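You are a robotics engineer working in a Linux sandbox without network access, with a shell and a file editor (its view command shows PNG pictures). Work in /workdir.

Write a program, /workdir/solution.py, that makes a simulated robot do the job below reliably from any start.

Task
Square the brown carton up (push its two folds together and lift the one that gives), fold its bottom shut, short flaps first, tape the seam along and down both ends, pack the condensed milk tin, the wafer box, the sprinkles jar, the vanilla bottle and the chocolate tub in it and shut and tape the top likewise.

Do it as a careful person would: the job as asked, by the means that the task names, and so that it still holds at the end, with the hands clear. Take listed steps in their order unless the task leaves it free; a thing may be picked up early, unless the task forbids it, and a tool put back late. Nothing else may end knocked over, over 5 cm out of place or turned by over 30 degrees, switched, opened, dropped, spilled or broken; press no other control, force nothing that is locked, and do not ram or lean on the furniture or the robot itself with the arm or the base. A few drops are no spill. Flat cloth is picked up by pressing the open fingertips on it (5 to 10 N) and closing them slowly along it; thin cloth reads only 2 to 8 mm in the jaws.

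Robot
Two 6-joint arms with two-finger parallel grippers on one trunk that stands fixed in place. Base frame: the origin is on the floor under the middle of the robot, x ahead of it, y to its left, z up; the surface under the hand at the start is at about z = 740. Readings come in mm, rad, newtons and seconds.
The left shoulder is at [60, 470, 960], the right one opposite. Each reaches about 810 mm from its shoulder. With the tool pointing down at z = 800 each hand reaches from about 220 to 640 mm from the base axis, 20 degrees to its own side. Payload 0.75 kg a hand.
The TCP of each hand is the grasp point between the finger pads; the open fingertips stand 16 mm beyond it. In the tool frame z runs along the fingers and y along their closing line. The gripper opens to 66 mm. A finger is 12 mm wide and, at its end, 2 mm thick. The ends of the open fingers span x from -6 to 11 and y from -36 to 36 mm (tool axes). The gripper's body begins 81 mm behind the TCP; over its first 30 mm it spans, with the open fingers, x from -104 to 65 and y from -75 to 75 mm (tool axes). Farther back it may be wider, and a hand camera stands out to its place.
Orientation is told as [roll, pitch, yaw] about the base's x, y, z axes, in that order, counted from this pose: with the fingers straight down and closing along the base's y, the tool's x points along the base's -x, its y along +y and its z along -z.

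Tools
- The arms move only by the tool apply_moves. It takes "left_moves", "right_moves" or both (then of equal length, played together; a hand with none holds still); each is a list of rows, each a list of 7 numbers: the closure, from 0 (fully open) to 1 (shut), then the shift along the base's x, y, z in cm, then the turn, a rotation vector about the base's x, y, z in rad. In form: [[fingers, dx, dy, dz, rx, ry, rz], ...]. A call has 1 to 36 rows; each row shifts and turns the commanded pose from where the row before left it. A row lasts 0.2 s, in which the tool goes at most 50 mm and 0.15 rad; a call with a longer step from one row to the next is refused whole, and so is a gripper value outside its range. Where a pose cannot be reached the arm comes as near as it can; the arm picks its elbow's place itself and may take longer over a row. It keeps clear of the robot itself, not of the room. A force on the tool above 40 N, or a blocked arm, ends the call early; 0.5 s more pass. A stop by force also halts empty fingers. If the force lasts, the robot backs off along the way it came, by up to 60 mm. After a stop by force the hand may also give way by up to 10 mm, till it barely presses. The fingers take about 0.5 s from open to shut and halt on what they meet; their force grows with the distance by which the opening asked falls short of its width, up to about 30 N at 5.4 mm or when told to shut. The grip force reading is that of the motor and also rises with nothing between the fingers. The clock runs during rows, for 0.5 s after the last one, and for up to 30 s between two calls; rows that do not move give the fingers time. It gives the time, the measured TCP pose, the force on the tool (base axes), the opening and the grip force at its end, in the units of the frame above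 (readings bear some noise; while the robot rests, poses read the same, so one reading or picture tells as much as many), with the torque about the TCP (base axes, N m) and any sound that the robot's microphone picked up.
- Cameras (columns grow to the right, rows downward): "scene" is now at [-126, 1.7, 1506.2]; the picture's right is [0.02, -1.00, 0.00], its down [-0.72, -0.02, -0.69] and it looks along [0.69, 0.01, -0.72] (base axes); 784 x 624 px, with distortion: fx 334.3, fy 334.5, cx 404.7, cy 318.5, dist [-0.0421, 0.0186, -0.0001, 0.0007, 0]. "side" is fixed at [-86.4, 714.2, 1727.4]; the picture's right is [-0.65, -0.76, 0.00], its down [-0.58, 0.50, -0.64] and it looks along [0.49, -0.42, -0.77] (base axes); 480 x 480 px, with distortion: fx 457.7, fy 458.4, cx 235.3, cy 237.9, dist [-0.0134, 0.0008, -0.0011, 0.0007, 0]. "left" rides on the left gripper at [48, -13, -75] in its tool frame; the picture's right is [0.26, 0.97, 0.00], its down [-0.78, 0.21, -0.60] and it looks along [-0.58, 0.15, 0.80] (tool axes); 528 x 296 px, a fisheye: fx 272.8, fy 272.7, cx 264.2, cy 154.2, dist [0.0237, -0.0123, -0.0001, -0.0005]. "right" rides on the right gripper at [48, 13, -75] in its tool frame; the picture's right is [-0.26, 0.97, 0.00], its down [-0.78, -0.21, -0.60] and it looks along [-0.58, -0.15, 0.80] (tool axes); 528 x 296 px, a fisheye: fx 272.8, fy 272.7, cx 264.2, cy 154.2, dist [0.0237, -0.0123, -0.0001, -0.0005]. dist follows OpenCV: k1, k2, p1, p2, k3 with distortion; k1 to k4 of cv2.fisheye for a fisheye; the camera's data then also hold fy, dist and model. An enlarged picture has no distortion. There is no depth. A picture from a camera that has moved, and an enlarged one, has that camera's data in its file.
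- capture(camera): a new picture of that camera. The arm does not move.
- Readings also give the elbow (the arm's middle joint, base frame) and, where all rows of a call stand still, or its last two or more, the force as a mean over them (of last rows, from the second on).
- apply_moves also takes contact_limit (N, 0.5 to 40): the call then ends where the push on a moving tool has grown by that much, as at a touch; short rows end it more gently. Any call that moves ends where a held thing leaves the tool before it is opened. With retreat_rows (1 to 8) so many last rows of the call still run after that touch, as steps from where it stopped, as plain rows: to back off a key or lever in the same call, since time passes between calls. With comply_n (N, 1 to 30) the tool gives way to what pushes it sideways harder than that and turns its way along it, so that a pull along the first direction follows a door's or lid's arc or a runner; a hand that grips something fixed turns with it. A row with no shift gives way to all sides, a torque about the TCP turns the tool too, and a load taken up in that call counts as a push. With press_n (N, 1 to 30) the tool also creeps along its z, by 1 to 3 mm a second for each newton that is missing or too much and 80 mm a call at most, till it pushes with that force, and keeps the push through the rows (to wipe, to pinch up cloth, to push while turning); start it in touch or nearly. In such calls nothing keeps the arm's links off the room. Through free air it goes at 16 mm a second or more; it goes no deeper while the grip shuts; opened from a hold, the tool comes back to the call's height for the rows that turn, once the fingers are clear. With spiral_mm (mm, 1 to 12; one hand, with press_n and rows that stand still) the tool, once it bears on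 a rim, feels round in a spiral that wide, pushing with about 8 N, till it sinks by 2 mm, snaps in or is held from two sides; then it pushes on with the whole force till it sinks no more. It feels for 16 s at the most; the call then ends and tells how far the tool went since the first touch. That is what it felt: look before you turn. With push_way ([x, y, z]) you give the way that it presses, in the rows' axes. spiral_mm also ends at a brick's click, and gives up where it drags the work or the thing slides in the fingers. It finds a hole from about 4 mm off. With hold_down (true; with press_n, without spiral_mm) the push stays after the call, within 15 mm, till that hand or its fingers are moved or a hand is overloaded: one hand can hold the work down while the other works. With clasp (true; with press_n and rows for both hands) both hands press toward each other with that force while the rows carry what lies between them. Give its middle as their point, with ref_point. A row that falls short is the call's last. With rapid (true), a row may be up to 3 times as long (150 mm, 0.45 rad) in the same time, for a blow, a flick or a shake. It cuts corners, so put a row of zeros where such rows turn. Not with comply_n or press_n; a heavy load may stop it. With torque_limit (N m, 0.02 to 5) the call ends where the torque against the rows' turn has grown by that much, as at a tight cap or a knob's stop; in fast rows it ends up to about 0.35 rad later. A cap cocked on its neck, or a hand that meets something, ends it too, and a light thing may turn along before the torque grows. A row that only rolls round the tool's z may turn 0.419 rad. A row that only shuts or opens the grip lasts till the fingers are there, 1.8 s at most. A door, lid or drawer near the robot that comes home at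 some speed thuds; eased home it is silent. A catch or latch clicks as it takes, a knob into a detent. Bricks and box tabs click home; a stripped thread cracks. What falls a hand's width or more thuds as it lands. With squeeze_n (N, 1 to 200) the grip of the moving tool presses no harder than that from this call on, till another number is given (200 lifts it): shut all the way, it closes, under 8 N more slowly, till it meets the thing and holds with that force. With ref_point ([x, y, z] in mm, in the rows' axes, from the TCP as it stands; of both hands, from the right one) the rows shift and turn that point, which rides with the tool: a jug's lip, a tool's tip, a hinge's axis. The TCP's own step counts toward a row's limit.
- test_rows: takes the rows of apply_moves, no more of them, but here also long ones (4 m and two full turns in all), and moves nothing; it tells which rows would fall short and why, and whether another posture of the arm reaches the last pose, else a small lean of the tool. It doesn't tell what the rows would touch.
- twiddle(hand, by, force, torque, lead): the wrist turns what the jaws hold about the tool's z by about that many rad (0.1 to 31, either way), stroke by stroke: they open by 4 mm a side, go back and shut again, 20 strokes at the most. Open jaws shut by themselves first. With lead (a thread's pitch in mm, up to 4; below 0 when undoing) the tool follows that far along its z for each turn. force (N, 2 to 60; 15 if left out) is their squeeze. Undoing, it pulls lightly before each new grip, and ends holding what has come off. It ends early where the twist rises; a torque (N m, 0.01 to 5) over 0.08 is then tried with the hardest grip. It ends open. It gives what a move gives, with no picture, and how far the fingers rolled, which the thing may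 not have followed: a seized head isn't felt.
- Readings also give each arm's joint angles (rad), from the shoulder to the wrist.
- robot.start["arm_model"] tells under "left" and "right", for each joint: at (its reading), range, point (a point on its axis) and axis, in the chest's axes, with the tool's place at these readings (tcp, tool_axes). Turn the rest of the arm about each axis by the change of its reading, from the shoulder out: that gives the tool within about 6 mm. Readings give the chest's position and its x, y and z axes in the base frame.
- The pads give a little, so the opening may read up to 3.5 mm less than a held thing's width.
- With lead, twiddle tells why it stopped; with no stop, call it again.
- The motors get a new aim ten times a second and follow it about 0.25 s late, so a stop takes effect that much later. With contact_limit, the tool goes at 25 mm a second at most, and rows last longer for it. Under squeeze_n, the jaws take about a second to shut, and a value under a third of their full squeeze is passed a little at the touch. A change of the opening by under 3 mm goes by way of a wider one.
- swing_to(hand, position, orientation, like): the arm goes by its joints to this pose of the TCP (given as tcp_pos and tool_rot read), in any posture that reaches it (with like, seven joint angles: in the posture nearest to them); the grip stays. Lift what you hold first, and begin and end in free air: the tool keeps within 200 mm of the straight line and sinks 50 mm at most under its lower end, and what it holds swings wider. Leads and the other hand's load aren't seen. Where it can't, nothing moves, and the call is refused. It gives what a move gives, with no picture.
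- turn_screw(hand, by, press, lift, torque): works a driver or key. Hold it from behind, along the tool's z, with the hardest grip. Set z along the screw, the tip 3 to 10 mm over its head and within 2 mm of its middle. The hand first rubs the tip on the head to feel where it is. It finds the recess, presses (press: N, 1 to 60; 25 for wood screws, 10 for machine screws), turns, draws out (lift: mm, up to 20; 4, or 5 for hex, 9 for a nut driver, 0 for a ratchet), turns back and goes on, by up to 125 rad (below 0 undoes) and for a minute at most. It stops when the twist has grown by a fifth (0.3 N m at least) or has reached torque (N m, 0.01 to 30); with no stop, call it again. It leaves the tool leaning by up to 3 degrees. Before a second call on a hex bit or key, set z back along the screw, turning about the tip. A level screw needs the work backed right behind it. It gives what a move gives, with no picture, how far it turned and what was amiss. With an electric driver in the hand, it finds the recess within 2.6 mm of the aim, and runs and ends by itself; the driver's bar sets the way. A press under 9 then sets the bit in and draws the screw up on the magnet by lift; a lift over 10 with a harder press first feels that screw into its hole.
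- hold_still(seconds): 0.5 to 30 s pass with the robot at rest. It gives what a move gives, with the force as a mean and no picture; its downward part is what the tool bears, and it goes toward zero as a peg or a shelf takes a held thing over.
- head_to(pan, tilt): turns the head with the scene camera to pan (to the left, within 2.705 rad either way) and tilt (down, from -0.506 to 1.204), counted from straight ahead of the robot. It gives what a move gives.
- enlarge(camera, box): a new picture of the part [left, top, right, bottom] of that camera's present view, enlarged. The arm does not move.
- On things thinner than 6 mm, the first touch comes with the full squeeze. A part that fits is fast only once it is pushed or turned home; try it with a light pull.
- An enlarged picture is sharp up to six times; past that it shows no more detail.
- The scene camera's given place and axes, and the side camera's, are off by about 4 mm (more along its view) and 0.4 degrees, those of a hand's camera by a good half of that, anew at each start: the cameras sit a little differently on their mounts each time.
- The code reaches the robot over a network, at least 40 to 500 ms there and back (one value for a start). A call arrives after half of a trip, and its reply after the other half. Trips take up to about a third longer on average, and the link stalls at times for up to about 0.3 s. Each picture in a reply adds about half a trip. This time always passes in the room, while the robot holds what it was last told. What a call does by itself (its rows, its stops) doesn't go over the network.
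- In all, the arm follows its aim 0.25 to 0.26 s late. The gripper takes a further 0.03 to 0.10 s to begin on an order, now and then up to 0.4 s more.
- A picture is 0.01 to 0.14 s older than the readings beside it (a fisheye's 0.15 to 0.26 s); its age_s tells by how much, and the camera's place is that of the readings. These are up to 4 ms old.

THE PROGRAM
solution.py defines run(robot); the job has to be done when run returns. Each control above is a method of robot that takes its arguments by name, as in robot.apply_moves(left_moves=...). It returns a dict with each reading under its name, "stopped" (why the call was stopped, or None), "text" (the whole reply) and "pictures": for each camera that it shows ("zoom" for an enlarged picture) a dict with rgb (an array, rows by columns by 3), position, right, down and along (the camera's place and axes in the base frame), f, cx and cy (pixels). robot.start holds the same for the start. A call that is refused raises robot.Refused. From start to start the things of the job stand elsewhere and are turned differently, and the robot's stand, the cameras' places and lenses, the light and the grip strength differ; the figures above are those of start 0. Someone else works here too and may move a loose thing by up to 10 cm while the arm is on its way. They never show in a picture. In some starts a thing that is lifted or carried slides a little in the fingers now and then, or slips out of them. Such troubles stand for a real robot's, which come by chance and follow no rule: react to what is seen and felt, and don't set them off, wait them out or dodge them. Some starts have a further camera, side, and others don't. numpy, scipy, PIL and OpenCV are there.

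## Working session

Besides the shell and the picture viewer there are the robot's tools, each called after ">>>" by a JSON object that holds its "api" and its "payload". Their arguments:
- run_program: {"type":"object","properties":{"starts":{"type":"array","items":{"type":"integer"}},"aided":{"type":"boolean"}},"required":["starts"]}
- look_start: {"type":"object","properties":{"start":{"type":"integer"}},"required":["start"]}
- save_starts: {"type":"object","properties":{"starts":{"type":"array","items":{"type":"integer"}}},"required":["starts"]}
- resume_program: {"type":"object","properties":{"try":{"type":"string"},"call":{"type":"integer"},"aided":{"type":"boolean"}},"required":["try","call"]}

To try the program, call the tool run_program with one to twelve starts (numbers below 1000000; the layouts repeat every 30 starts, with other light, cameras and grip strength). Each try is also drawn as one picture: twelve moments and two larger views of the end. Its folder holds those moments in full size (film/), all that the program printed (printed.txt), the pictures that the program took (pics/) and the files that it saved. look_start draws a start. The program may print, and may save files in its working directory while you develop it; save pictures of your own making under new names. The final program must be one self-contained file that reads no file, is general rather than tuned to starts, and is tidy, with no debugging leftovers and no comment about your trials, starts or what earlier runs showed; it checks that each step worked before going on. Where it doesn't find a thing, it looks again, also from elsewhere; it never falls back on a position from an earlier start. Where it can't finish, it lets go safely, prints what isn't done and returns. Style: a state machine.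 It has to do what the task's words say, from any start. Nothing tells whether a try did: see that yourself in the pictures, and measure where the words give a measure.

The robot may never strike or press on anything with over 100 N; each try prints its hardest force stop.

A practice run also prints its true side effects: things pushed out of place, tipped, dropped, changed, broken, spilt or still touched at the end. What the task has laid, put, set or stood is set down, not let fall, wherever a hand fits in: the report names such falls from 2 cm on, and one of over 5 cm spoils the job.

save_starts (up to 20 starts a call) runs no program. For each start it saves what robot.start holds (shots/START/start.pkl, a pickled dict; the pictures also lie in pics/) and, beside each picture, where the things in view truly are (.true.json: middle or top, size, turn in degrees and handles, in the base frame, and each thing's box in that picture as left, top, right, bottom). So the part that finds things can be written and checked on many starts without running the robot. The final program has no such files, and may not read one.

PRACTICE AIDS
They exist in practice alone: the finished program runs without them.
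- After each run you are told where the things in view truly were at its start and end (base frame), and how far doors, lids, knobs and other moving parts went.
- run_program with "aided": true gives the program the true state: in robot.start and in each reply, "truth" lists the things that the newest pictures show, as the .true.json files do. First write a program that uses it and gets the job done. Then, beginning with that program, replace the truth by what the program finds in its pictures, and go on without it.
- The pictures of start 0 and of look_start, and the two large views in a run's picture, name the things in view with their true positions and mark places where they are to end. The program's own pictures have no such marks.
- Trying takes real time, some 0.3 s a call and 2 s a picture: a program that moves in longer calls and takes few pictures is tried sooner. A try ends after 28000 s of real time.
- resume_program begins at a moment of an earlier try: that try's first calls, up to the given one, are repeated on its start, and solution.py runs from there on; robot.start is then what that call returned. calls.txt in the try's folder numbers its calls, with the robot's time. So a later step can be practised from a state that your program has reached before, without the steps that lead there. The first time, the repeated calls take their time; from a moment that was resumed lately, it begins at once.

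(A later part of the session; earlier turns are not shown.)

>>> {"api": "run_program", "payload": {"starts": [65,66,70,72,74,76,80,88], "aided": true}}

```text
start 65: the program ran to its end; ended at 996 s after 490 calls; force stops 0; side effects: none; picture: runs/076_start65/film.png
truly, at the start (base frame, mm): brown carton middle [410.0, -136.0, 742.0], turned -95.0 degrees; condensed milk tin middle [325.0, 78.0, 773.0], turned 58.0 degrees; brown carton inside top [360.0, -132.0, 818.0], turned -95.0 degrees; wafer box middle [528.0, 45.0, 780.0], turned 49.0 degrees; sprinkles jar middle [619.0, 125.0, 777.0], turned -88.0 degrees; vanilla bottle middle [428.0, 112.0, 781.0], turned -23.0 degrees; chocolate tub middle [539.0, 144.0, 767.0], turned -91.0 degrees; coil spring middle [423.0, 176.0, 762.0], turned -90.0 degrees; avocado wedge middle [332.0, 206.0, 756.0], turned -84.0 degrees; crank paddle middle [460.0, 256.0, 800.0], turned 0.0 degrees; avocado cube middle [332.0, 264.0, 756.0], turned -96.0 degrees; lock knob middle [477.0, 176.0, 761.0], turned -90.0 degrees; blue tasting dish middle [332.0, 235.0, 744.0], turned -90.0 degrees; oak peg board middle [450.0, 228.0, 757.0], turned -90.0 degrees; brown carton back bottom flap middle [303.0, -277.0, 751.0], turned to 0.0 degrees (shut 90.0, open 0.0); brown carton left bottom flap middle [322.0, -103.0, 748.0], turned to 0.0 degrees (shut 90.0, open 0.0)
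truly, at the end (base frame, mm): brown carton middle [468.0, -113.0, 797.0], turned -47.0 degrees; condensed milk tin middle [360.0, -172.0, 780.0], turned -124.0 degrees; brown carton inside top [411.0, -165.0, 748.0], turned -47.0 degrees; wafer box middle [425.0, -218.0, 787.0], turned 43.0 degrees; sprinkles jar middle [470.0, -167.0, 785.0], turned -149.0 degrees; vanilla bottle middle [363.0, -116.0, 788.0], turned -175.0 degrees; chocolate tub middle [406.0, -124.0, 774.0], turned 13.0 degrees; push pop lid middle [311.0, -636.0, 749.0], turned -90.0 degrees; yellow pudding basin middle [465.0, 410.0, 776.0], turned -90.0 degrees; push pop lid middle [398.0, -636.0, 749.0], turned -90.0 degrees; avocado cube middle [332.0, 264.0, 756.0], turned -96.0 degrees; green tape gun middle [452.0, -480.0, 769.0], turned 11.0 degrees; push pop tube middle [319.0, -722.0, 777.0], turned -90.0 degrees; crank paddle middle [460.0, 256.0, 800.0], turned 0.0 degrees; push pop tube middle [401.0, -722.0, 777.0], turned -90.0 degrees; blue tasting dish middle [332.0, 235.0, 744.0], turned -90.0 degrees
truly, parts that move: brown carton back bottom flap turns from 90 (shut) to 0 (open) degrees: 0 at the start, -9.8 to 90.3 on the way, 90 at the end; brown carton left bottom flap turns from 90 (shut) to 0 (open) degrees: 0 at the start, 0 to 103 on the way, 89.7 at the end; brown carton front bottom flap turns from 90 (shut) to 0 (open) degrees: 0 at the start, -3.9 to 90.3 on the way, 90 at the end; brown carton right bottom flap turns from 90 (shut) to 0 (open) degrees: -0 at the start, -0.2 to 103.5 on the way, 89.7 at the end; brown carton back wall turns from 90 (shut) to 0 (open) degrees: 178 at the start, 86.7 to 178 on the way, 92.6 at the end; brown carton left wall turns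 from 90 (shut) to 0 (open) degrees: 2 at the start, 2 to 93.3 on the way, 87.4 at the end; brown carton right wall turns from 90 (shut) to 0 (open) degrees: 2 at the start, 2 to 93.3 on the way, 87.4 at the end; brown carton left top flap turns from 90 (shut) to 0 (open) degrees: 0 at the start, -61 to 104 on the way, 90 at the end

start 66: the program ran to its end; ended at 1236 s after 587 calls; force stops 0; side effects: kit sprinkles on the floor; picture: runs/076_start66/film.png
truly, at the start (base frame, mm): brown carton middle [431.0, -29.0, 742.0], turned -65.0 degrees; condensed milk tin middle [310.0, 193.0, 773.0], turned -19.0 degrees; brown carton inside top [387.0, -50.0, 818.0], turned -65.0 degrees; wafer box middle [616.0, 140.0, 780.0], turned -22.0 degrees; sprinkles jar middle [483.0, 154.0, 777.0], turned -62.0 degrees; vanilla bottle middle [669.0, 213.0, 781.0], turned 45.0 degrees; chocolate tub middle [551.0, 238.0, 767.0], turned -114.0 degrees; brown carton back bottom flap middle [411.0, -205.0, 751.0], turned to 0.0 degrees (shut 90.0, open 0.0); brown carton back wall middle [496.0, -165.0, 751.0], turned to 178.0 degrees (shut 90.0, open 0.0); brown carton front bottom flap middle [347.0, -69.0, 742.0], turned to 0.0 degrees (shut 90.0, open 0.0); brown carton left bottom flap middle [339.0, -45.0, 748.0], turned to 0.0 degrees (shut 90.0, open 0.0); brown carton left wall middle [421.0, -6.0, 748.0], turned to 2.0 degrees (shut 90.0, open 0.0); brown carton back top flap middle [580.0, -124.0, 751.0], turned to 0.0 degrees (shut 90.0, open 0.0); coil spring middle [423.0, 276.0, 762.0], turned -90.0 degrees; green tape gun middle [453.0, -366.0, 769.0], turned 13.0 degrees; brown carton front top flap middle [516.0, 11.0,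 742.0], turned to 0.0 degrees (shut 90.0, open 0.0)
truly, at the end (base frame, mm): brown carton middle [447.0, -67.0, 797.0], turned -48.0 degrees; condensed milk tin middle [335.0, -129.0, 780.0], turned 104.0 degrees; brown carton inside top [390.0, -118.0, 748.0], turned -48.0 degrees; wafer box middle [400.0, -171.0, 787.0], turned -147.0 degrees; sprinkles jar middle [913.0, 561.0, 22.0], turned -3.0 degrees; vanilla bottle middle [337.0, -68.0, 788.0], turned 63.0 degrees; chocolate tub middle [551.0, 238.0, 767.0], turned -114.0 degrees; push pop tube middle [319.0, -622.0, 777.0], turned -90.0 degrees; push pop lid middle [311.0, -536.0, 749.0], turned -90.0 degrees; avocado cube middle [332.0, 364.0, 756.0], turned -96.0 degrees; crank paddle middle [460.0, 356.0, 800.0], turned 0.0 degrees; push pop tube middle [401.0, -622.0, 777.0], turned -90.0 degrees; push pop lid middle [398.0, -536.0, 749.0], turned -90.0 degrees; avocado wedge middle [332.0, 306.0, 756.0], turned -84.0 degrees; blue tasting dish middle [332.0, 335.0, 744.0], turned -90.0 degrees; plunger middle [330.0, -741.0, 780.0], turned -90.0 degrees
truly, parts that move: brown carton back bottom flap turns from 90 (shut) to 0 (open) degrees: 0 at the start, -10.5 to 90.7 on the way, 90.1 at the end; brown carton back wall turns from 90 (shut) to 0 (open) degrees: 178 at the start, 86.1 to 178 on the way, 92.6 at the end; brown carton front bottom flap turns from 90 (shut) to 0 (open) degrees: 0 at the start, -3.5 to 90.5 on the way, 90.1 at the end; brown carton left bottom flap turns from 90 (shut) to 0 (open) degrees: 0 at the start, 0 to 103.8 on the way, 89.8 at the end; brown carton left wall turns from 90 (shut) to 0 (open) degrees: 2 at the start, 2 to 93.9 on the way, 87.4 at the end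; brown carton back top flap turns from 90 (shut) to 0 (open) degrees: 0 at the start, -60.5 to 3.5 on the way, -60.2 at the end; brown carton front top flap turns from 90 (shut) to 0 (open) degrees: 0 at the start, -59.9 to 3 on the way, -59.6 at the end; brown carton left top flap turns from 90 (shut) to 0 (open) degrees: 0 at the start, -62 to 0.1 on the way, -62 at the end

start 70: the program crashed; ended at 95 s after 60 calls; force stops 0; side effects: none; picture: runs/076_start70/film.png
truly, at the start (base frame, mm): condensed milk tin middle [347.0, 182.0, 773.0], turned 112.0 degrees; brown carton inside top [428.0, -63.0, 818.0], turned -90.0 degrees; wafer box middle [526.0, 118.0, 780.0], turned -93.0 degrees; sprinkles jar middle [360.0, 93.0, 777.0], turned 31.0 degrees; vanilla bottle middle [671.0, 182.0, 781.0], turned -154.0 degrees; chocolate tub middle [576.0, 227.0, 767.0], turned 61.0 degrees; brown carton front bottom flap middle [384.0, -62.0, 742.0], turned to 0.0 degrees (shut 90.0, open 0.0); brown carton left bottom flap middle [388.0, -37.0, 748.0], turned to 0.0 degrees (shut 90.0, open 0.0); brown carton back bottom flap middle [384.0, -212.0, 751.0], turned to 0.0 degrees (shut 90.0, open 0.0); brown carton right bottom flap middle [387.0, -237.0, 744.0], turned to -0.0 degrees (shut 90.0, open 0.0); brown carton left wall middle [478.0, -37.0, 748.0], turned to 2.0 degrees (shut 90.0, open 0.0); brown carton back wall middle [477.0, -213.0, 751.0], turned to 178.0 degrees (shut 90.0, open 0.0); coil spring middle [423.0, 276.0, 762.0], turned -90.0 degrees; avocado wedge middle [332.0, 306.0, 756.0], turned -84.0 degrees; lock knob middle [477.0, 276.0, 761.0], turned -90.0 degrees; blue tasting dish middle [332.0, 335.0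, 744.0], turned -90.0 degrees
truly, at the end (base frame, mm): brown carton middle [478.0, -63.0, 742.0], turned -90.0 degrees; condensed milk tin middle [347.0, 182.0, 773.0], turned 112.0 degrees; brown carton inside top [428.0, -63.0, 818.0], turned -90.0 degrees; wafer box middle [526.0, 118.0, 780.0], turned -93.0 degrees; sprinkles jar middle [360.0, 93.0, 777.0], turned 31.0 degrees; vanilla bottle middle [671.0, 182.0, 781.0], turned -154.0 degrees; chocolate tub middle [576.0, 227.0, 767.0], turned 61.0 degrees; push pop tube middle [319.0, -622.0, 777.0], turned -90.0 degrees; push pop lid middle [311.0, -536.0, 749.0], turned -90.0 degrees; avocado cube middle [332.0, 364.0, 756.0], turned -96.0 degrees; push pop tube middle [401.0, -622.0, 777.0], turned -90.0 degrees; push pop lid middle [398.0, -536.0, 749.0], turned -90.0 degrees; crank paddle middle [460.0, 356.0, 800.0], turned 0.0 degrees; avocado wedge middle [332.0, 306.0, 756.0], turned -84.0 degrees; plunger middle [330.0, -740.0, 780.0], turned -90.0 degrees; blue tasting dish middle [332.0, 335.0, 744.0], turned -90.0 degrees
truly, parts that move: brown carton front bottom flap turns from 90 (shut) to 0 (open) degrees: 0 at the start, 0 to 0 on the way, 0 at the end; brown carton left bottom flap turns from 90 (shut) to 0 (open) degrees: 0 at the start, 0 to 0 on the way, 0 at the end; brown carton back bottom flap turns from 90 (shut) to 0 (open) degrees: 0 at the start, 0 to 0 on the way, 0 at the end; brown carton right bottom flap turns from 90 (shut) to 0 (open) degrees: -0 at the start, -0 to -0 on the way, -0 at the end; brown carton left wall turns from 90 (shut) to 0 (open) degrees: 2 at the start, 2 to 2 on the way, 2 at the end; brown carton back wall turns from 90 (shut) to 0 (open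) degrees: 178 at the start, 178 to 178 on the way, 178 at the end; brown carton left top flap turns from 90 (shut) to 0 (open) degrees: 0 at the start, 0 to 0 on the way, 0 at the end; brown carton front top flap turns from 90 (shut) to 0 (open) degrees: 0 at the start, 0 to 0 on the way, 0 at the end
   TROUBLE survey the vanilla bottle is not to be seen
FAIL survey truth(J.arms.last)));snap(J,'trouble');state=J.recover
                                                                        ~~~~^^^^^^^^^^^^^
  File "solution.py", line 2392, in snap
    at=J.carton.centre if at is None else np.array(at,float)
       ^^^^^^^^^^^^^^^
AttributeError: 'NoneType' object has no attribute 'centre'

Traceback (most recent call last):
  File "solution.py", line 2480, in run
    try: state=state()
               ~~~~~^^
  File "solution.py", line 1669, in survey
    self.carton, self.gun, self.goods = self.eyes.survey(self.tour())
                                        ~~~~~~~~~~~~~~~~^^^^^^^^^^^^^
  File "solution.py", line 2413, in _survey
    r=_sv(E,shots)
  File "solution.py", line 1222, in survey
    raise Trouble(f'the {name} is not to be seen')
<run_path>.Trouble: the vanilla bottle is not to be seen

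During handling of the above exception, another exception occurred:

Traceback (most recent call last):
  File "solution.py", line 2485, in run
    print('   TROUBLE',name,str(e)[:100],*things(J,truth(J.arms.last)));snap(J,'trouble');state=J.recover
                                                                        ~~~~^^^^^^^^^^^^^
  File "solution.py", line 2392, in snap
    at=J.carton.centre if at is None else np.array(at,float)
       ^^^^^^^^^^^^^^^
AttributeError: 'NoneType' object has no attribute 'centre'

During handling of the above exception, another exception occurred:

Traceback (most recent call last):
  File "solution.py", line 2490, in run
    print('FAIL',CUR[0],traceback.format_exc()[-330:]);snap(J,'fail')
                                                       ~~~~^^^^^^^^^^
  File "solution.py", line 2392, in snap
    at=J.carton.centre if at is None else np.array(at,float)
       ^^^^^^^^^^^^^^^
AttributeError: 'NoneType' object has no attribute 'centre'

start 72: the program ran to its end; ended at 886 s after 462 calls; force stops 1, the hardest at 47 N; side effects: kit vanilla was dropped, not set down; vanilla bottle was let fall 6 cm into its place; picture: runs/076_start72/film.png
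truly, at the start (base frame, mm): brown carton middle [441.0, -44.0, 742.0], turned -96.0 degrees; condensed milk tin middle [415.0, 144.0, 773.0], turned 90.0 degrees; brown carton inside top [392.0, -39.0, 818.0], turned -96.0 degrees; wafer box middle [623.0, 77.0, 780.0], turned -114.0 degrees; sprinkles jar middle [680.0, 183.0, 777.0], turned -26.0 degrees; vanilla bottle middle [604.0, -38.0, 781.0], turned 53.0 degrees; chocolate tub middle [605.0, 219.0, 767.0], turned -83.0 degrees; brown carton back bottom flap middle [333.0, -184.0, 751.0], turned to 0.0 degrees (shut 90.0, open 0.0); brown carton front bottom flap middle [348.0, -35.0, 742.0], turned to 0.0 degrees (shut 90.0, open 0.0); brown carton left bottom flap middle [354.0, -11.0, 748.0], turned to 0.0 degrees (shut 90.0, open 0.0); brown carton right bottom flap middle [335.0, -210.0, 744.0], turned to -0.0 degrees (shut 90.0, open 0.0); brown carton back wall middle [427.0, -193.0, 751.0], turned to 178.0 degrees (shut 90.0, open 0.0); brown carton left wall middle [444.0, -19.0, 748.0], turned to 2.0 degrees (shut 90.0, open 0.0); brown carton right wall middle [424.0, -219.0, 744.0], turned to 2.0 degrees (shut 90.0, open 0.0); coil spring middle [423.0, 276.0, 762.0], turned -90.0 degrees; avocado wedge middle [332.0, 306.0, 756.0], turned -84.0 degrees
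truly, at the end (base frame, mm): brown carton middle [457.0, -79.0, 797.0], turned -48.0 degrees; condensed milk tin middle [346.0, -139.0, 780.0], turned -78.0 degrees; brown carton inside top [400.0, -131.0, 748.0], turned -48.0 degrees; wafer box middle [409.0, -181.0, 787.0], turned -149.0 degrees; sprinkles jar middle [457.0, -133.0, 785.0], turned -154.0 degrees; vanilla bottle middle [646.0, -75.0, 757.0], turned 50.0 degrees; chocolate tub middle [394.0, -86.0, 774.0], turned -43.0 degrees; coil spring middle [423.0, 276.0, 762.0], turned -90.0 degrees; lock knob middle [477.0, 276.0, 761.0], turned -90.0 degrees; crank paddle middle [460.0, 356.0, 800.0], turned 0.0 degrees; oak peg board middle [450.0, 328.0, 757.0], turned -90.0 degrees; avocado wedge middle [332.0, 306.0, 756.0], turned -84.0 degrees; blue tasting dish middle [332.0, 335.0, 744.0], turned -90.0 degrees; avocado cube middle [332.0, 364.0, 756.0], turned -96.0 degrees; sieve disc middle [580.0, 360.0, 793.0], turned -90.0 degrees; yellow pudding basin middle [465.0, 510.0, 776.0], turned -90.0 degrees
truly, parts that move: brown carton back bottom flap turns from 90 (shut) to 0 (open) degrees: 0 at the start, -9.7 to 90.7 on the way, 90.1 at the end; brown carton front bottom flap turns from 90 (shut) to 0 (open) degrees: 0 at the start, -3.7 to 90.3 on the way, 90.1 at the end; brown carton left bottom flap turns from 90 (shut) to 0 (open) degrees: 0 at the start, 0 to 103.4 on the way, 89.8 at the end; brown carton right bottom flap turns from 90 (shut) to 0 (open) degrees: -0 at the start, -0.1 to 103.5 on the way, 89.8 at the end; brown carton back wall turns from 90 (shut) to 0 (open) degrees: 178 at the start, 86.9 to 178 on the way, 92.6 at the end; brown carton left wall turns from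 90 (shut) to 0 (open) degrees: 2 at the start, 2 to 93.1 on the way, 87.4 at the end; brown carton right wall turns from 90 (shut) to 0 (open) degrees: 2 at the start, 2 to 93.1 on the way, 87.4 at the end; brown carton left top flap turns from 90 (shut) to 0 (open) degrees: 0 at the start, -63.4 to 0 on the way, -63.4 at the end

start 74: the program ran to its end; ended at 1049 s after 544 calls; force stops 0; side effects: none; picture: runs/076_start74/film.png
truly, at the start (base frame, mm): condensed milk tin middle [370.0, 158.0, 773.0], turned 179.0 degrees; brown carton inside top [295.0, -78.0, 818.0], turned -87.0 degrees; wafer box middle [492.0, 76.0, 780.0], turned 26.0 degrees; sprinkles jar middle [288.0, 73.0, 777.0], turned -99.0 degrees; vanilla bottle middle [539.0, 170.0, 781.0], turned 105.0 degrees; chocolate tub middle [578.0, 96.0, 767.0], turned 157.0 degrees; brown carton back wall middle [352.0, -226.0, 751.0], turned to 178.0 degrees (shut 90.0, open 0.0); brown carton back bottom flap middle [258.0, -230.0, 751.0], turned to 0.0 degrees (shut 90.0, open 0.0); yellow pudding basin middle [415.0, 460.0, 776.0], turned -90.0 degrees; brown carton right wall middle [353.0, -251.0, 744.0], turned to 2.0 degrees (shut 90.0, open 0.0); brown carton left wall middle [343.0, -51.0, 748.0], turned to 2.0 degrees (shut 90.0, open 0.0); brown carton right bottom flap middle [263.0, -255.0, 744.0], turned to -0.0 degrees (shut 90.0, open 0.0); brown carton front bottom flap middle [251.0, -80.0, 742.0], turned to 0.0 degrees (shut 90.0, open 0.0); brown carton left bottom flap middle [253.0, -55.0, 748.0], turned to 0.0 degrees (shut 90.0, open 0.0); brown carton back top flap middle [445.0, -221.0, 751.0], turned to 0.0 degrees (shut 90.0, open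 0.0); brown carton right top flap middle [443.0, -246.0, 744.0], turned to -0.0 degrees (shut 90.0, open 0.0)
truly, at the end (base frame, mm): brown carton middle [461.0, -116.0, 797.0], turned -50.0 degrees; condensed milk tin middle [348.0, -171.0, 780.0], turned 164.0 degrees; brown carton inside top [403.0, -166.0, 748.0], turned -50.0 degrees; wafer box middle [410.0, -223.0, 787.0], turned -140.0 degrees; sprinkles jar middle [460.0, -172.0, 785.0], turned -98.0 degrees; vanilla bottle middle [354.0, -115.0, 788.0], turned -24.0 degrees; chocolate tub middle [401.0, -123.0, 774.0], turned 97.0 degrees; push pop lid middle [261.0, -586.0, 749.0], turned -90.0 degrees; crank paddle middle [410.0, 306.0, 800.0], turned 0.0 degrees; yellow pudding basin middle [415.0, 460.0, 776.0], turned -90.0 degrees; push pop lid middle [348.0, -586.0, 749.0], turned -90.0 degrees; avocado cube middle [282.0, 314.0, 756.0], turned -96.0 degrees; push pop tube middle [269.0, -672.0, 777.0], turned -90.0 degrees; push pop tube middle [351.0, -672.0, 777.0], turned -90.0 degrees; green tape gun middle [403.0, -429.0, 769.0], turned 17.0 degrees; blue tasting dish middle [282.0, 285.0, 744.0], turned -90.0 degrees
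truly, parts that move: brown carton back wall turns from 90 (shut) to 0 (open) degrees: 178 at the start, 86.4 to 178 on the way, 92.6 at the end; brown carton back bottom flap turns from 90 (shut) to 0 (open) degrees: 0 at the start, -10.2 to 90.7 on the way, 90 at the end; brown carton right wall turns from 90 (shut) to 0 (open) degrees: 2 at the start, 2 to 93.6 on the way, 87.4 at the end; brown carton left wall turns from 90 (shut) to 0 (open) degrees: 2 at the start, 2 to 93.6 on the way, 87.4 at the end; brown carton right bottom flap turns from 90 (shut) to 0 (open) degrees: -0 at the start, -0.3 to 103.9 on the way, 89.7 at the end; brown carton front bottom flap turns from 90 (shut) to 0 (open) degrees: 0 at the start, -3.8 to 90.4 on the way, 90 at the end; brown carton left bottom flap turns from 90 (shut) to 0 (open) degrees: 0 at the start, 0 to 103.7 on the way, 89.7 at the end; brown carton back top flap turns from 90 (shut) to 0 (open) degrees: 0 at the start, -61.6 to 90.3 on the way, 90.2 at the end

start 76: the program ran to its end; ended at 1104 s after 558 calls; force stops 0; side effects: none; picture: runs/076_start76/film.png
truly, at the start (base frame, mm): brown carton middle [402.0, -152.0, 742.0], turned -81.0 degrees; condensed milk tin middle [388.0, 13.0, 773.0], turned 82.0 degrees; brown carton inside top [353.0, -160.0, 818.0], turned -81.0 degrees; wafer box middle [638.0, 132.0, 780.0], turned 78.0 degrees; sprinkles jar middle [294.0, 65.0, 777.0], turned -129.0 degrees; vanilla bottle middle [563.0, 168.0, 781.0], turned -71.0 degrees; chocolate tub middle [500.0, 53.0, 767.0], turned 146.0 degrees; brown carton back wall middle [426.0, -300.0, 751.0], turned to 178.0 degrees (shut 90.0, open 0.0); brown carton back bottom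 flap middle [333.0, -315.0, 751.0], turned to 0.0 degrees (shut 90.0, open 0.0); brown carton left wall middle [398.0, -127.0, 748.0], turned to 2.0 degrees (shut 90.0, open 0.0); brown carton front bottom flap middle [309.0, -167.0, 742.0], turned to 0.0 degrees (shut 90.0, open 0.0); brown carton left bottom flap middle [309.0, -141.0, 748.0], turned to 0.0 degrees (shut 90.0, open 0.0); brown carton back top flap middle [519.0, -285.0, 751.0], turned to 0.0 degrees (shut 90.0, open 0.0); brown carton left top flap middle [487.0, -112.0, 748.0], turned to 0.0 degrees (shut 90.0, open 0.0); brown carton front top flap middle [495.0, -137.0, 742.0], turned to 0.0 degrees (shut 90.0, open 0.0); yellow pudding basin middle [465.0, 410.0, 776.0], turned -90.0 degrees
truly, at the end (base frame, mm): brown carton middle [459.0, -118.0, 797.0], turned -48.0 degrees; condensed milk tin middle [350.0, -178.0, 780.0], turned -54.0 degrees; brown carton inside top [402.0, -170.0, 748.0], turned -48.0 degrees; wafer box middle [412.0, -229.0, 787.0], turned 51.0 degrees; sprinkles jar middle [458.0, -178.0, 785.0], turned -57.0 degrees; vanilla bottle middle [353.0, -123.0, 788.0], turned 16.0 degrees; chocolate tub middle [396.0, -130.0, 774.0], turned -172.0 degrees; push pop lid middle [311.0, -636.0, 749.0], turned -90.0 degrees; green tape gun middle [423.0, -490.0, 769.0], turned 6.0 degrees; yellow pudding basin middle [465.0, 410.0, 776.0], turned -90.0 degrees; push pop lid middle [398.0, -636.0, 749.0], turned -90.0 degrees; avocado cube middle [332.0, 264.0, 756.0], turned -96.0 degrees; push pop tube middle [319.0, -722.0, 777.0], turned -90.0 degrees; crank paddle middle [460.0, 256.0, 800.0], turned 0.0 degrees; push pop tube middle [401.0, -722.0, 777.0], turned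 -90.0 degrees; blue tasting dish middle [332.0, 235.0, 744.0], turned -90.0 degrees
truly, parts that move: brown carton back wall turns from 90 (shut) to 0 (open) degrees: 178 at the start, 86.2 to 178 on the way, 92.6 at the end; brown carton back bottom flap turns from 90 (shut) to 0 (open) degrees: 0 at the start, -10.9 to 90.7 on the way, 90 at the end; brown carton left wall turns from 90 (shut) to 0 (open) degrees: 2 at the start, 2 to 93.8 on the way, 87.4 at the end; brown carton front bottom flap turns from 90 (shut) to 0 (open) degrees: 0 at the start, -4 to 90.5 on the way, 90 at the end; brown carton left bottom flap turns from 90 (shut) to 0 (open) degrees: 0 at the start, 0 to 103.2 on the way, 89.7 at the end; brown carton back top flap turns from 90 (shut) to 0 (open) degrees: 0 at the start, -61.8 to 90.3 on the way, 90.2 at the end; brown carton left top flap turns from 90 (shut) to 0 (open) degrees: 0 at the start, -59.3 to 103.8 on the way, 90 at the end; brown carton front top flap turns from 90 (shut) to 0 (open) degrees: 0 at the start, -60.1 to 90.7 on the way, 90.3 at the end

start 80: the program ran to its end; ended at 864 s after 419 calls; force stops 4, the hardest at 40 N; side effects: kit milk is still touched; picture: runs/076_start80/film.png
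truly, at the start (base frame, mm): brown carton middle [429.0, -98.0, 742.0], turned -68.0 degrees; condensed milk tin middle [439.0, 65.0, 773.0], turned -158.0 degrees; brown carton inside top [383.0, -117.0, 818.0], turned -68.0 degrees; wafer box middle [642.0, 196.0, 780.0], turned -112.0 degrees; sprinkles jar middle [335.0, 125.0, 777.0], turned 74.0 degrees; vanilla bottle middle [445.0, 135.0, 781.0], turned -6.0 degrees; chocolate tub middle [612.0, 91.0, 767.0], turned 61.0 degrees; brown carton left bottom flap middle [336.0, -108.0, 748.0], turned to 0.0 degrees (shut 90.0, open 0.0); brown carton front bottom flap middle [342.0, -133.0, 742.0], turned to 0.0 degrees (shut 90.0, open 0.0); brown carton left wall middle [420.0, -75.0, 748.0], turned to 2.0 degrees (shut 90.0, open 0.0); brown carton back bottom flap middle [398.0, -272.0, 751.0], turned to 0.0 degrees (shut 90.0, open 0.0); yellow pudding basin middle [515.0, 460.0, 776.0], turned -90.0 degrees; brown carton left top flap middle [503.0, -41.0, 748.0], turned to 0.0 degrees (shut 90.0, open 0.0); brown carton back wall middle [485.0, -237.0, 751.0], turned to 178.0 degrees (shut 90.0, open 0.0); brown carton front top flap middle [516.0, -63.0, 742.0], turned to 0.0 degrees (shut 90.0, open 0.0); brown carton back top flap middle [572.0, -202.0, 751.0], turned to 0.0 degrees (shut 90.0, open 0.0)
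truly, at the end (base frame, mm): brown carton middle [458.0, -112.0, 797.0], turned -48.0 degrees; condensed milk tin middle [366.0, 48.0, 850.0], turned -107.0 degrees; brown carton inside top [401.0, -164.0, 748.0], turned -48.0 degrees; wafer box middle [642.0, 196.0, 780.0], turned -112.0 degrees; sprinkles jar middle [361.0, 170.0, 777.0], turned 134.0 degrees; vanilla bottle middle [429.0, 143.0, 781.0], turned -6.0 degrees; chocolate tub middle [612.0, 91.0, 767.0], turned 61.0 degrees; brown carton left top flap middle [311.0, -67.0, 867.0], turned to -62.3 degrees (shut 90.0, open 0.0); brown carton left wall middle [335.0, -91.0, 797.0], turned to 87.4 degrees (shut 90.0, open 0.0); brown carton front top flap middle [482.0, -90.0, 872.0], turned to -59.4 degrees (shut 90.0, open 0.0); brown carton left bottom flap middle [362.0, -118.0, 746.0], turned to 89.8 degrees (shut 90.0, open 0.0); coil spring middle [473.0, 226.0, 762.0], turned -90.0 degrees; avocado wedge middle [382.0, 256.0, 756.0], turned -84.0 degrees; brown carton front bottom flap middle [430.0, -138.0, 742.0], turned to 90.1 degrees (shut 90.0, open 0.0); lock knob middle [527.0, 226.0, 761.0], turned -90.0 degrees; blue tasting dish middle [382.0, 285.0, 744.0], turned -90.0 degrees
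truly, parts that move: brown carton left bottom flap turns from 90 (shut) to 0 (open) degrees: 0 at the start, 0 to 104.5 on the way, 89.8 at the end; brown carton front bottom flap turns from 90 (shut) to 0 (open) degrees: 0 at the start, -3.5 to 90.3 on the way, 90.1 at the end; brown carton left wall turns from 90 (shut) to 0 (open) degrees: 2 at the start, 2 to 94.2 on the way, 87.4 at the end; brown carton back bottom flap turns from 90 (shut) to 0 (open) degrees: 0 at the start, -9.8 to 90.7 on the way, 90.1 at the end; brown carton left top flap turns from 90 (shut) to 0 (open) degrees: 0 at the start, -62.3 to 0 on the way, -62.3 at the end; brown carton back wall turns from 90 (shut) to 0 (open) degrees: 178 at the start, 85.8 to 178 on the way, 92.6 at the end; brown carton front top flap turns from 90 (shut) to 0 (open) degrees: 0 at the start, -59.8 to 7.4 on the way, -59.4 at the end; brown carton back top flap turns from 90 (shut) to 0 (open) degrees: 0 at the start, -62.4 to 4.6 on the way, -62 at the end

start 88: the program ran to its end; ended at 332 s after 166 calls; force stops 0; side effects: none; picture: runs/076_start88/film.png
truly, at the start (base frame, mm): brown carton middle [446.0, -153.0, 742.0], turned -105.0 degrees; condensed milk tin middle [307.0, 57.0, 773.0], turned 31.0 degrees; brown carton inside top [398.0, -140.0, 818.0], turned -105.0 degrees; wafer box middle [557.0, 153.0, 780.0], turned 106.0 degrees; sprinkles jar middle [419.0, 72.0, 777.0], turned 97.0 degrees; vanilla bottle middle [596.0, 28.0, 781.0], turned -170.0 degrees; chocolate tub middle [511.0, 20.0, 767.0], turned 137.0 degrees; brown carton back wall middle [407.0, -297.0, 751.0], turned to 178.0 degrees (shut 90.0, open 0.0); brown carton back bottom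 flap middle [317.0, -273.0, 751.0], turned to 0.0 degrees (shut 90.0, open 0.0); coil spring middle [423.0, 176.0, 762.0], turned -90.0 degrees; avocado wedge middle [332.0, 206.0, 756.0], turned -84.0 degrees; brown carton back top flap middle [498.0, -322.0, 751.0], turned to 0.0 degrees (shut 90.0, open 0.0); crank paddle middle [460.0, 256.0, 800.0], turned 0.0 degrees; lock knob middle [477.0, 176.0, 761.0], turned -90.0 degrees; blue tasting dish middle [332.0, 235.0, 744.0], turned -90.0 degrees; avocado cube middle [332.0, 264.0, 756.0], turned -96.0 degrees
truly, at the end (base frame, mm): brown carton middle [346.0, -219.0, 871.0], turned -44.0 degrees; condensed milk tin middle [299.0, 62.0, 773.0], turned 21.0 degrees; brown carton inside top [400.0, -164.0, 921.0], turned -44.0 degrees; wafer box middle [557.0, 153.0, 780.0], turned 106.0 degrees; sprinkles jar middle [369.0, 102.0, 777.0], turned 56.0 degrees; vanilla bottle middle [596.0, 28.0, 781.0], turned -170.0 degrees; chocolate tub middle [511.0, 20.0, 767.0], turned 137.0 degrees; brown carton left bottom flap middle [354.0, -122.0, 933.0], turned to 74.5 degrees (shut 90.0, open 0.0); brown carton right bottom flap middle [449.0, -209.0, 925.0], turned to 88.0 degrees (shut 90.0, open 0.0); brown carton right wall middle [475.0, -237.0, 871.0], turned to 87.4 degrees (shut 90.0, open 0.0); brown carton left wall middle [329.0, -95.0, 871.0], turned to 87.4 degrees (shut 90.0, open 0.0); brown carton back bottom flap middle [449.0, -122.0, 963.0], turned to 19.1 degrees (shut 90.0, open 0.0); brown carton front bottom flap middle [346.0, -220.0, 965.0], turned to -1.2 degrees (shut 90.0, open 0.0); brown carton back wall middle [458.0, -113.0, 871.0], turned to 92.6 degrees (shut 90.0, open 0.0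); brown carton right top flap middle [475.0, -237.0, 782.0], turned to 0.4 degrees (shut 90.0, open 0.0); brown carton left top flap middle [329.0, -95.0, 782.0], turned to -1.0 degrees (shut 90.0, open 0.0)
truly, parts that move: brown carton back wall turns from 90 (shut) to 0 (open) degrees: 178 at the start, 85.4 to 178 on the way, 92.6 at the end; brown carton back bottom flap turns from 90 (shut) to 0 (open) degrees: 0 at the start, -10.4 to 50.8 on the way, 19.1 at the end; brown carton back top flap turns from 90 (shut) to 0 (open) degrees: 0 at the start, -2.3 to 1 on the way, -1.7 at the end; brown carton left wall turns from 90 (shut) to 0 (open) degrees: 2 at the start, 2 to 94.6 on the way, 87.4 at the end; brown carton front bottom flap turns from 90 (shut) to 0 (open) degrees: 0 at the start, -3.9 to 0.1 on the way, -1.2 at the end; brown carton left bottom flap turns from 90 (shut) to 0 (open) degrees: 0 at the start, 0 to 105 on the way, 74.5 at the end; brown carton front top flap turns from 90 (shut) to 0 (open) degrees: 0 at the start, 0 to 7.9 on the way, 1.2 at the end; brown carton left top flap turns from 90 (shut) to 0 (open) degrees: 0 at the start, -1 to 0 on the way, -1 at the end
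```

```bash
cd /workdir && ls && wc -l src/*.py && cat dev/wrap.py && cat dev/mk && cat dev/pr && cat dev/lie.py
```

```text
dev
pics
runs
shots
solution.py
src
start0
v
   144 src/p0.py
   345 src/p1.py
   136 src/p2.py
   147 src/p3.py
   373 src/p3b.py
   170 src/p3z.py
   245 src/p4.py
   807 src/p5.py
  2367 total


# ======== dev wrapper
import json,pickle,time,base64,traceback,io,os
from PIL import Image
np.set_printoptions(precision=1,suppress=True,linewidth=200)
TB=[];TR={};NS=[0];RESUME=None;STOP=();SNAP=();START=None;VERB=();CUR=['']
def truth(r):
    T={t['name'].replace('brown carton ',''):t for t in r.get('truth') or []};TR.update(T);return T
def true_carton(T,e):
    up=e.far_flaps>45;W=['left','right','front','back'] if up else ['left','right','back','front'];end=['top','bottom'] if up else ['bottom','top']
    names=[w+' wall' if w!='front' else 'brown carton' for w in W]+[f'{w} {x} flap' for x in end for w in W]
    fl=[T[n]['now'] if n in T else a for n,a in zip(names[4:8],e.flaps)]
    th=T['left wall']['now'] if 'left wall' in T else 180-T['back wall']['now'] if 'back wall' in T else T['right wall']['now'] if 'right wall' in T else None
    th=e.corner if th is None else 180-th if up else th
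    mk=lambda x:Carton(e.centre+x[:3],rotation(x[3:]/100)@e.axes,th,fl,e.far_flaps)
    f=least_squares(lambda x:np.concatenate([s.centre-T[n]['centre'] for s,n in zip(mk(x).solids(),names) if n in T]+[x*.01]),np.zeros(6),loss='soft_l1')
    c=mk(f.x);c.tilt=np.degrees(norm(f.x[3:5]/100));return c
def true_good(T,n):
    t=T[n];g=Good(n,t['centre'],turn(Z,t.get('yaw',0)));g.tilt=t['tilt'];return g
def true_gun(T):
    g=T['green tape gun'];return Gun(*(np.array(g['centre'])-turn(Z,g['yaw'])@[-141.5,50.5,0])[:2],g['yaw'])
def cs(c): return f"C{I(c.centre)} y{c.yaw:.0f} th{c.corner:.0f} f{I(c.flaps)}"+(f" t{c.tilt:.0f}" if getattr(c,'tilt',0)>2 else '')
def snap(J,tag,at=None,size=200):
    at=J.carton.centre if at is None else np.array(at,float)
    Image.fromarray(J.eyes.zoom(corners(at-[size,size,50],at+[size,size,120])).rgb).save(f'a{NS[0]:02d}_{tag}.jpg',quality=90);NS[0]+=1
class _P(pickle.Pickler):
    def persistent_id(s,o):
        if o is s.robot: return 'robot'
        if isinstance(o,type) and globals().get(o.__name__) is o and o.__module__==Job.__module__: return o.__name__
class _U(pickle.Unpickler):
    def persistent_load(s,n): return s.robot if n=='robot' else globals()[n]
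def dump(o,robot,f):
    with open(f,'wb') as h: p=_P(h,2);p.robot=robot;p.dump(o)
def undump(b,robot):
    u=_U(io.BytesIO(b));u.robot=robot;return u.load()
GA=[np.zeros(3),0.];FIX=False;NL=[0]
Room.__getstate__=lambda s:dict(height=s.height.astype(np.float16),elbow_room=s.elbow_room.astype(np.float16))
def _rs(s,d):
    s.height,s.elbow_room=d['height'].astype(float),d['elbow_room'].astype(float);s.field=s.CELL*(ndimage.distance_transform_edt(s.CELL*np.arange(70)>=s.height[...,None]).astype(np.float32)-.5)
Room.__setstate__=_rs
def mine(p): return turn(Z,GA[1])@p+GA[0]
def I(v): return '['+' '.join(str(int(round(x))) for x in v)+']'
_sv=Eyes.survey
def _survey(E,shots):
    r=_sv(E,shots)
    if all(n in TR for n in GOODS):
        P=[(true_good(TR,n).centre,g.centre) for n,g in r[2].items()]+[(true_gun(TR).at(Gun.ROLL),r[1].at(Gun.ROLL))]*3*('green tape gun' in TR)
        x=least_squares(lambda x:np.concatenate([(turn(Z,x[2])@a-b)[:2]+x[:2] for a,b in P]+[[x[2]]]),np.zeros(3),loss='cauchy').x;GA[:]=x*LEVEL,x[2]
        print('   survey miss',I([norm(mine(a)-b) for a,b in P[:6]]))
    return r
Eyes.survey=_survey
_fc=fit_carton
def fit_carton(S,e,reach,corners,play):
    r,c=_fc(S,e,reach,corners,play);T=truth(CUR[1].arms.last);t=None
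    if 'brown carton' in T or 'back wall' in T:
        t0=true_carton(T,c);t=Carton(c.centre,c.axes,t0.corner,t0.flaps,e.far_flaps).moved([*mine(t0.centre)[:2],t0.yaw+GA[1]])
        if e.c[2]<.5: t.centre[2]=Carton.lying(0,0,0,t.corner).centre[2]
        d=np.r_[c.pose-t.pose,c.corner-t.corner];df=(c.flaps-t.flaps)*(np.array(play)>0);df[:2]*=t.flaps[2]<30;bad=norm(d[:2])>5 or abs(d[2])>3 or abs(d[3])>4 or abs(df).max()>9 or r<.15
        if bad or CUR[0] in VERB: print(f'   look{NL[0]}',f'{r:.2f}',I(d),I(df),'!'*int(bad))
    dump(([(s.view,s.screens) for s in S],e,reach,list(corners),play,t,t and t0,CUR[0]),None if 0 else CUR[1].arms.robot,f'look{NL[0]:02d}.pkl');NL[0]+=1
    return (1,t) if t and bad and FIX else (r,c)
def log(*a): print(*a,file=open('log.txt','a'))
_hs=Eyes.hand_sight
def _hs2(E,side,*a):
    s=_hs(E,side,*a)
    if CUR[0] not in('survey','search'):
        J=CUR[1];dump((s.view,s.screens,side,E.arms.pose(side),E.arms.opening(side),dict(TR),CUR[0],J.carton,J.gun,J.goods,J.packed,J.carried,GA,sys._getframe(2).f_code.co_name),E.robot,f'hand{NH[0]:02d}.pkl');NH[0]+=1
    return s
Eyes.hand_sight=_hs2;NH=[0];import sys
_ah=Eyes.at_hand
def _at(E,side,g,*a):
    s=_ah(E,side,g,*a);T=truth(E.arms.last)
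    if g.name in TR and (not s or norm(s.centre-mine(TR[g.name]['centre']))>3): print('   at_hand',NH[0]-1,s and I(s.centre-mine(TR[g.name]['centre'])),I(g.centre-mine(TR[g.name]['centre'])))
    return s
Eyes.at_hand=_at
def things(J,T):
    o=[];A=J.arms
    for n in GOODS:
        g={**J.goods,**J.packed}.get(n)
        if n in T and g:
            c=mine(T[n]['centre']);side=[s for s in SIDES if A[s].held]
            if J.carried and J.carried[0].name==n and side:
                p,R=A.pose(side[0]);o.append(f"{n.split()[-1]}@{I((c-p)@R+J.carried[1].point@J.carried[1].axes)}t{T[n]['tilt']:.0f}")
            elif norm(c-g.centre)>4 or T[n]['tilt']>4: o.append(f"{n.split()[-1]}{I(c-g.centre)}t{T[n]['tilt']:.0f}")
    g=T.get('green tape gun')
    if g and J.gun:
        if A['right'].held and not J.carried:
            p,R=A.pose('right');o.append('gun@'+I(Gun.hold(52)@((mine(g['centre'])-p)@R)+Gun.HANDLE-[-141.5,50.5,0]))
        elif norm(mine(g['centre'])-J.gun.at([-141.5,50.5,0]))>6: o.append('gun'+I(mine(g['centre'])-J.gun.at([-141.5,50.5,0]))+f"t{g['tilt']:.0f}")
    return o
_play=Arms.play
def _lp(A,frames,*a,**k):
    try: _play(A,frames,*a,**k)
    finally:
        T=truth(A.last);J=CUR[1]
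        if J.carton:
            s=cs(true_carton(T,J.carton)) if T and CUR[0] not in('make_room',) else ''
            log(f"{A.last['clock']:.0f}",CUR[0],*[f"{x[0]}:e{I(A.pose(x)[0]-A.goal(x)[0])} o{A.opening(x):.0f}" for x in frames[0]],s,*things(J,T),*[l[l.index('heard')+6:][:40] for l in A.last['text'].split('\n') if 'heard' in l and 'rip' not in l])
Arms.play=_lp
def run(robot):
    if RESUME:
        import zlib
        J,name,se,GA[:]=undump(zlib.decompress(base64.b64decode(RESUME)),robot);SEAT.update(se);J.arms.last=robot.start;state=getattr(J,START or name)
    else: J=Job(robot);state=J.survey
    CUR[1:]=[J];truth(robot.start);n=0;seen={};bad=0
    try:
        while state:
            name=CUR[0]=state.__name__;last=J.arms.last;t=last['clock'];seen[name]=seen.get(name,0)+1
            J.arms.last=None;dump((J,name,SEAT,GA),robot,f'm{n:02d}_{name}_{t:.1f}.pkl');J.arms.last=last
            if (name in STOP and n) or seen[name]>(24 if name=='pack' else 10 if name in('make_room','slide','spread','raise_flaps','check_tape') else 5): break
            t0=time.process_time()
            try: state=state()
            except Trouble as e:
                bad+=1
                TB.append(str(e))
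                if bad>7 or TB.count(str(e))>2: raise
                print('   TROUBLE',name,str(e)[:100],*things(J,truth(J.arms.last)));snap(J,'trouble');state=J.recover
            T=truth(J.arms.last)
            print(n,name,f"t{J.arms.last['clock']:.0f}",cs(true_carton(T,J.carton)) if T and name not in('make_room','take_gun','pack') else '',*things(J,T));n+=1
            if name in SNAP: snap(J,name)
    except Exception:
        print('FAIL',CUR[0],traceback.format_exc()[-330:]);snap(J,'fail')
    print(' '*2500)

_an=Eyes.anywhere;NG=[0]
def _an2(E,name,shots,carton,others):
    v=E.strips();sc=carton.solids()+others
    dump(([(s.view,s.screens) for s in [E.head_sight(x,sc) for x in v]+[E.hand_sight(*x,sc) for x in shots]],name,carton,others,dict(TR),GA),E.robot,f'any{NG[0]:02d}.pkl');NG[0]+=1
    return _an(E,name,shots,carton,others)
Eyes.anywhere=_an2
_hg=Eyes.held_gun
def _hg2(E,side):
    h=_hg(E,side);g=[x for x in things(CUR[1],truth(E.arms.last)) if 'gun@' in x];print('',*g,end='')
    if g and not h and side=='right' and int(g[0][:-1].split()[-1])>-9: print(' FALSE ALARM');return CUR[1].hold
    return h
Eyes.held_gun=_hg2
#!/usr/bin/env python3
# mk "python settings" [run markindex]
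import sys,glob,base64,zlib,os
s=''.join(open(f).read() for f in sorted(glob.glob('/workdir/src/p*.py')))+open('/workdir/dev/wrap.py').read()
for a in sys.argv[1].split('@'): s+='\n'+(open('/workdir/dev/'+a).read() if a.endswith('.py') else a)+'\n'
if len(sys.argv)>2:
    a=sys.argv[2].split('_');r=glob.glob(f'/workdir/runs/{int(a[0]):03d}_'+(f'start{a[1]}' if a[1:] else '*'))[0];f=glob.glob(f'{r}/m{int(sys.argv[3]):02d}_*.pkl')[0];t=float(f[:-4].split('_')[-1])
    s+=f'\nRESUME={base64.b64encode(zlib.compress(open(f,"rb").read()))!r}\n'
    L=[l.split() for l in open(r+'/calls.txt')]
    print(os.path.basename(r),os.path.basename(f),min(L,key=lambda l:abs(float(l[1])-t))[:3])
open('/workdir/solution.py','w').write(s)
#!/bin/bash
# pr run pattern starts...
r=$(printf %03d $1); p=$2; shift 2
for d in ${@:-$(ls -d /workdir/runs/${r}_* | sed 's/.*start//' | sort -n)}; do echo "== $d"; grep -v '^ *$' /workdir/runs/${r}_start$d/printed.txt | grep -E "$p" | sed 's/  */ /g' | cut -c1-200; done
_sd=Job.set_down;DONE=[]
def set_down(J,side,place,grip,height,opening):
    k=int(abs(J.arms.robot.start['left_tcp_pos'][1]))
    if CUR[0]=='pack' and height<100 and not DONE and place.kind.radius and k%2==0 and len(J.packed)>=k//2%3:
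        DONE.append(1);A=J.arms;J.carry(side,place.name,setting_stroke(place,grip,height));p,R=A.goal(side)
        for d in (0,40,-40,80,-80):
            w=turn(Z,d)@unit((p-SHOULDER[side])*LEVEL);P=(p-10*w-18*Z,turn(np.cross(w,Z),45)@R)
            if ease(side,[(p,R),P],J.around(place.name))[0]>0:
                A.move(**{side:P});A.move(**{side:(None,None,0)},rest=2);A.shift(**{side:80*Z});A.move(**{side:(None,None,1)},rest=2)
                raise Trouble('laid down '+place.name)
        DONE.clear()
    return _sd(J,side,place,grip,height,opening)
Job.set_down=set_down
```

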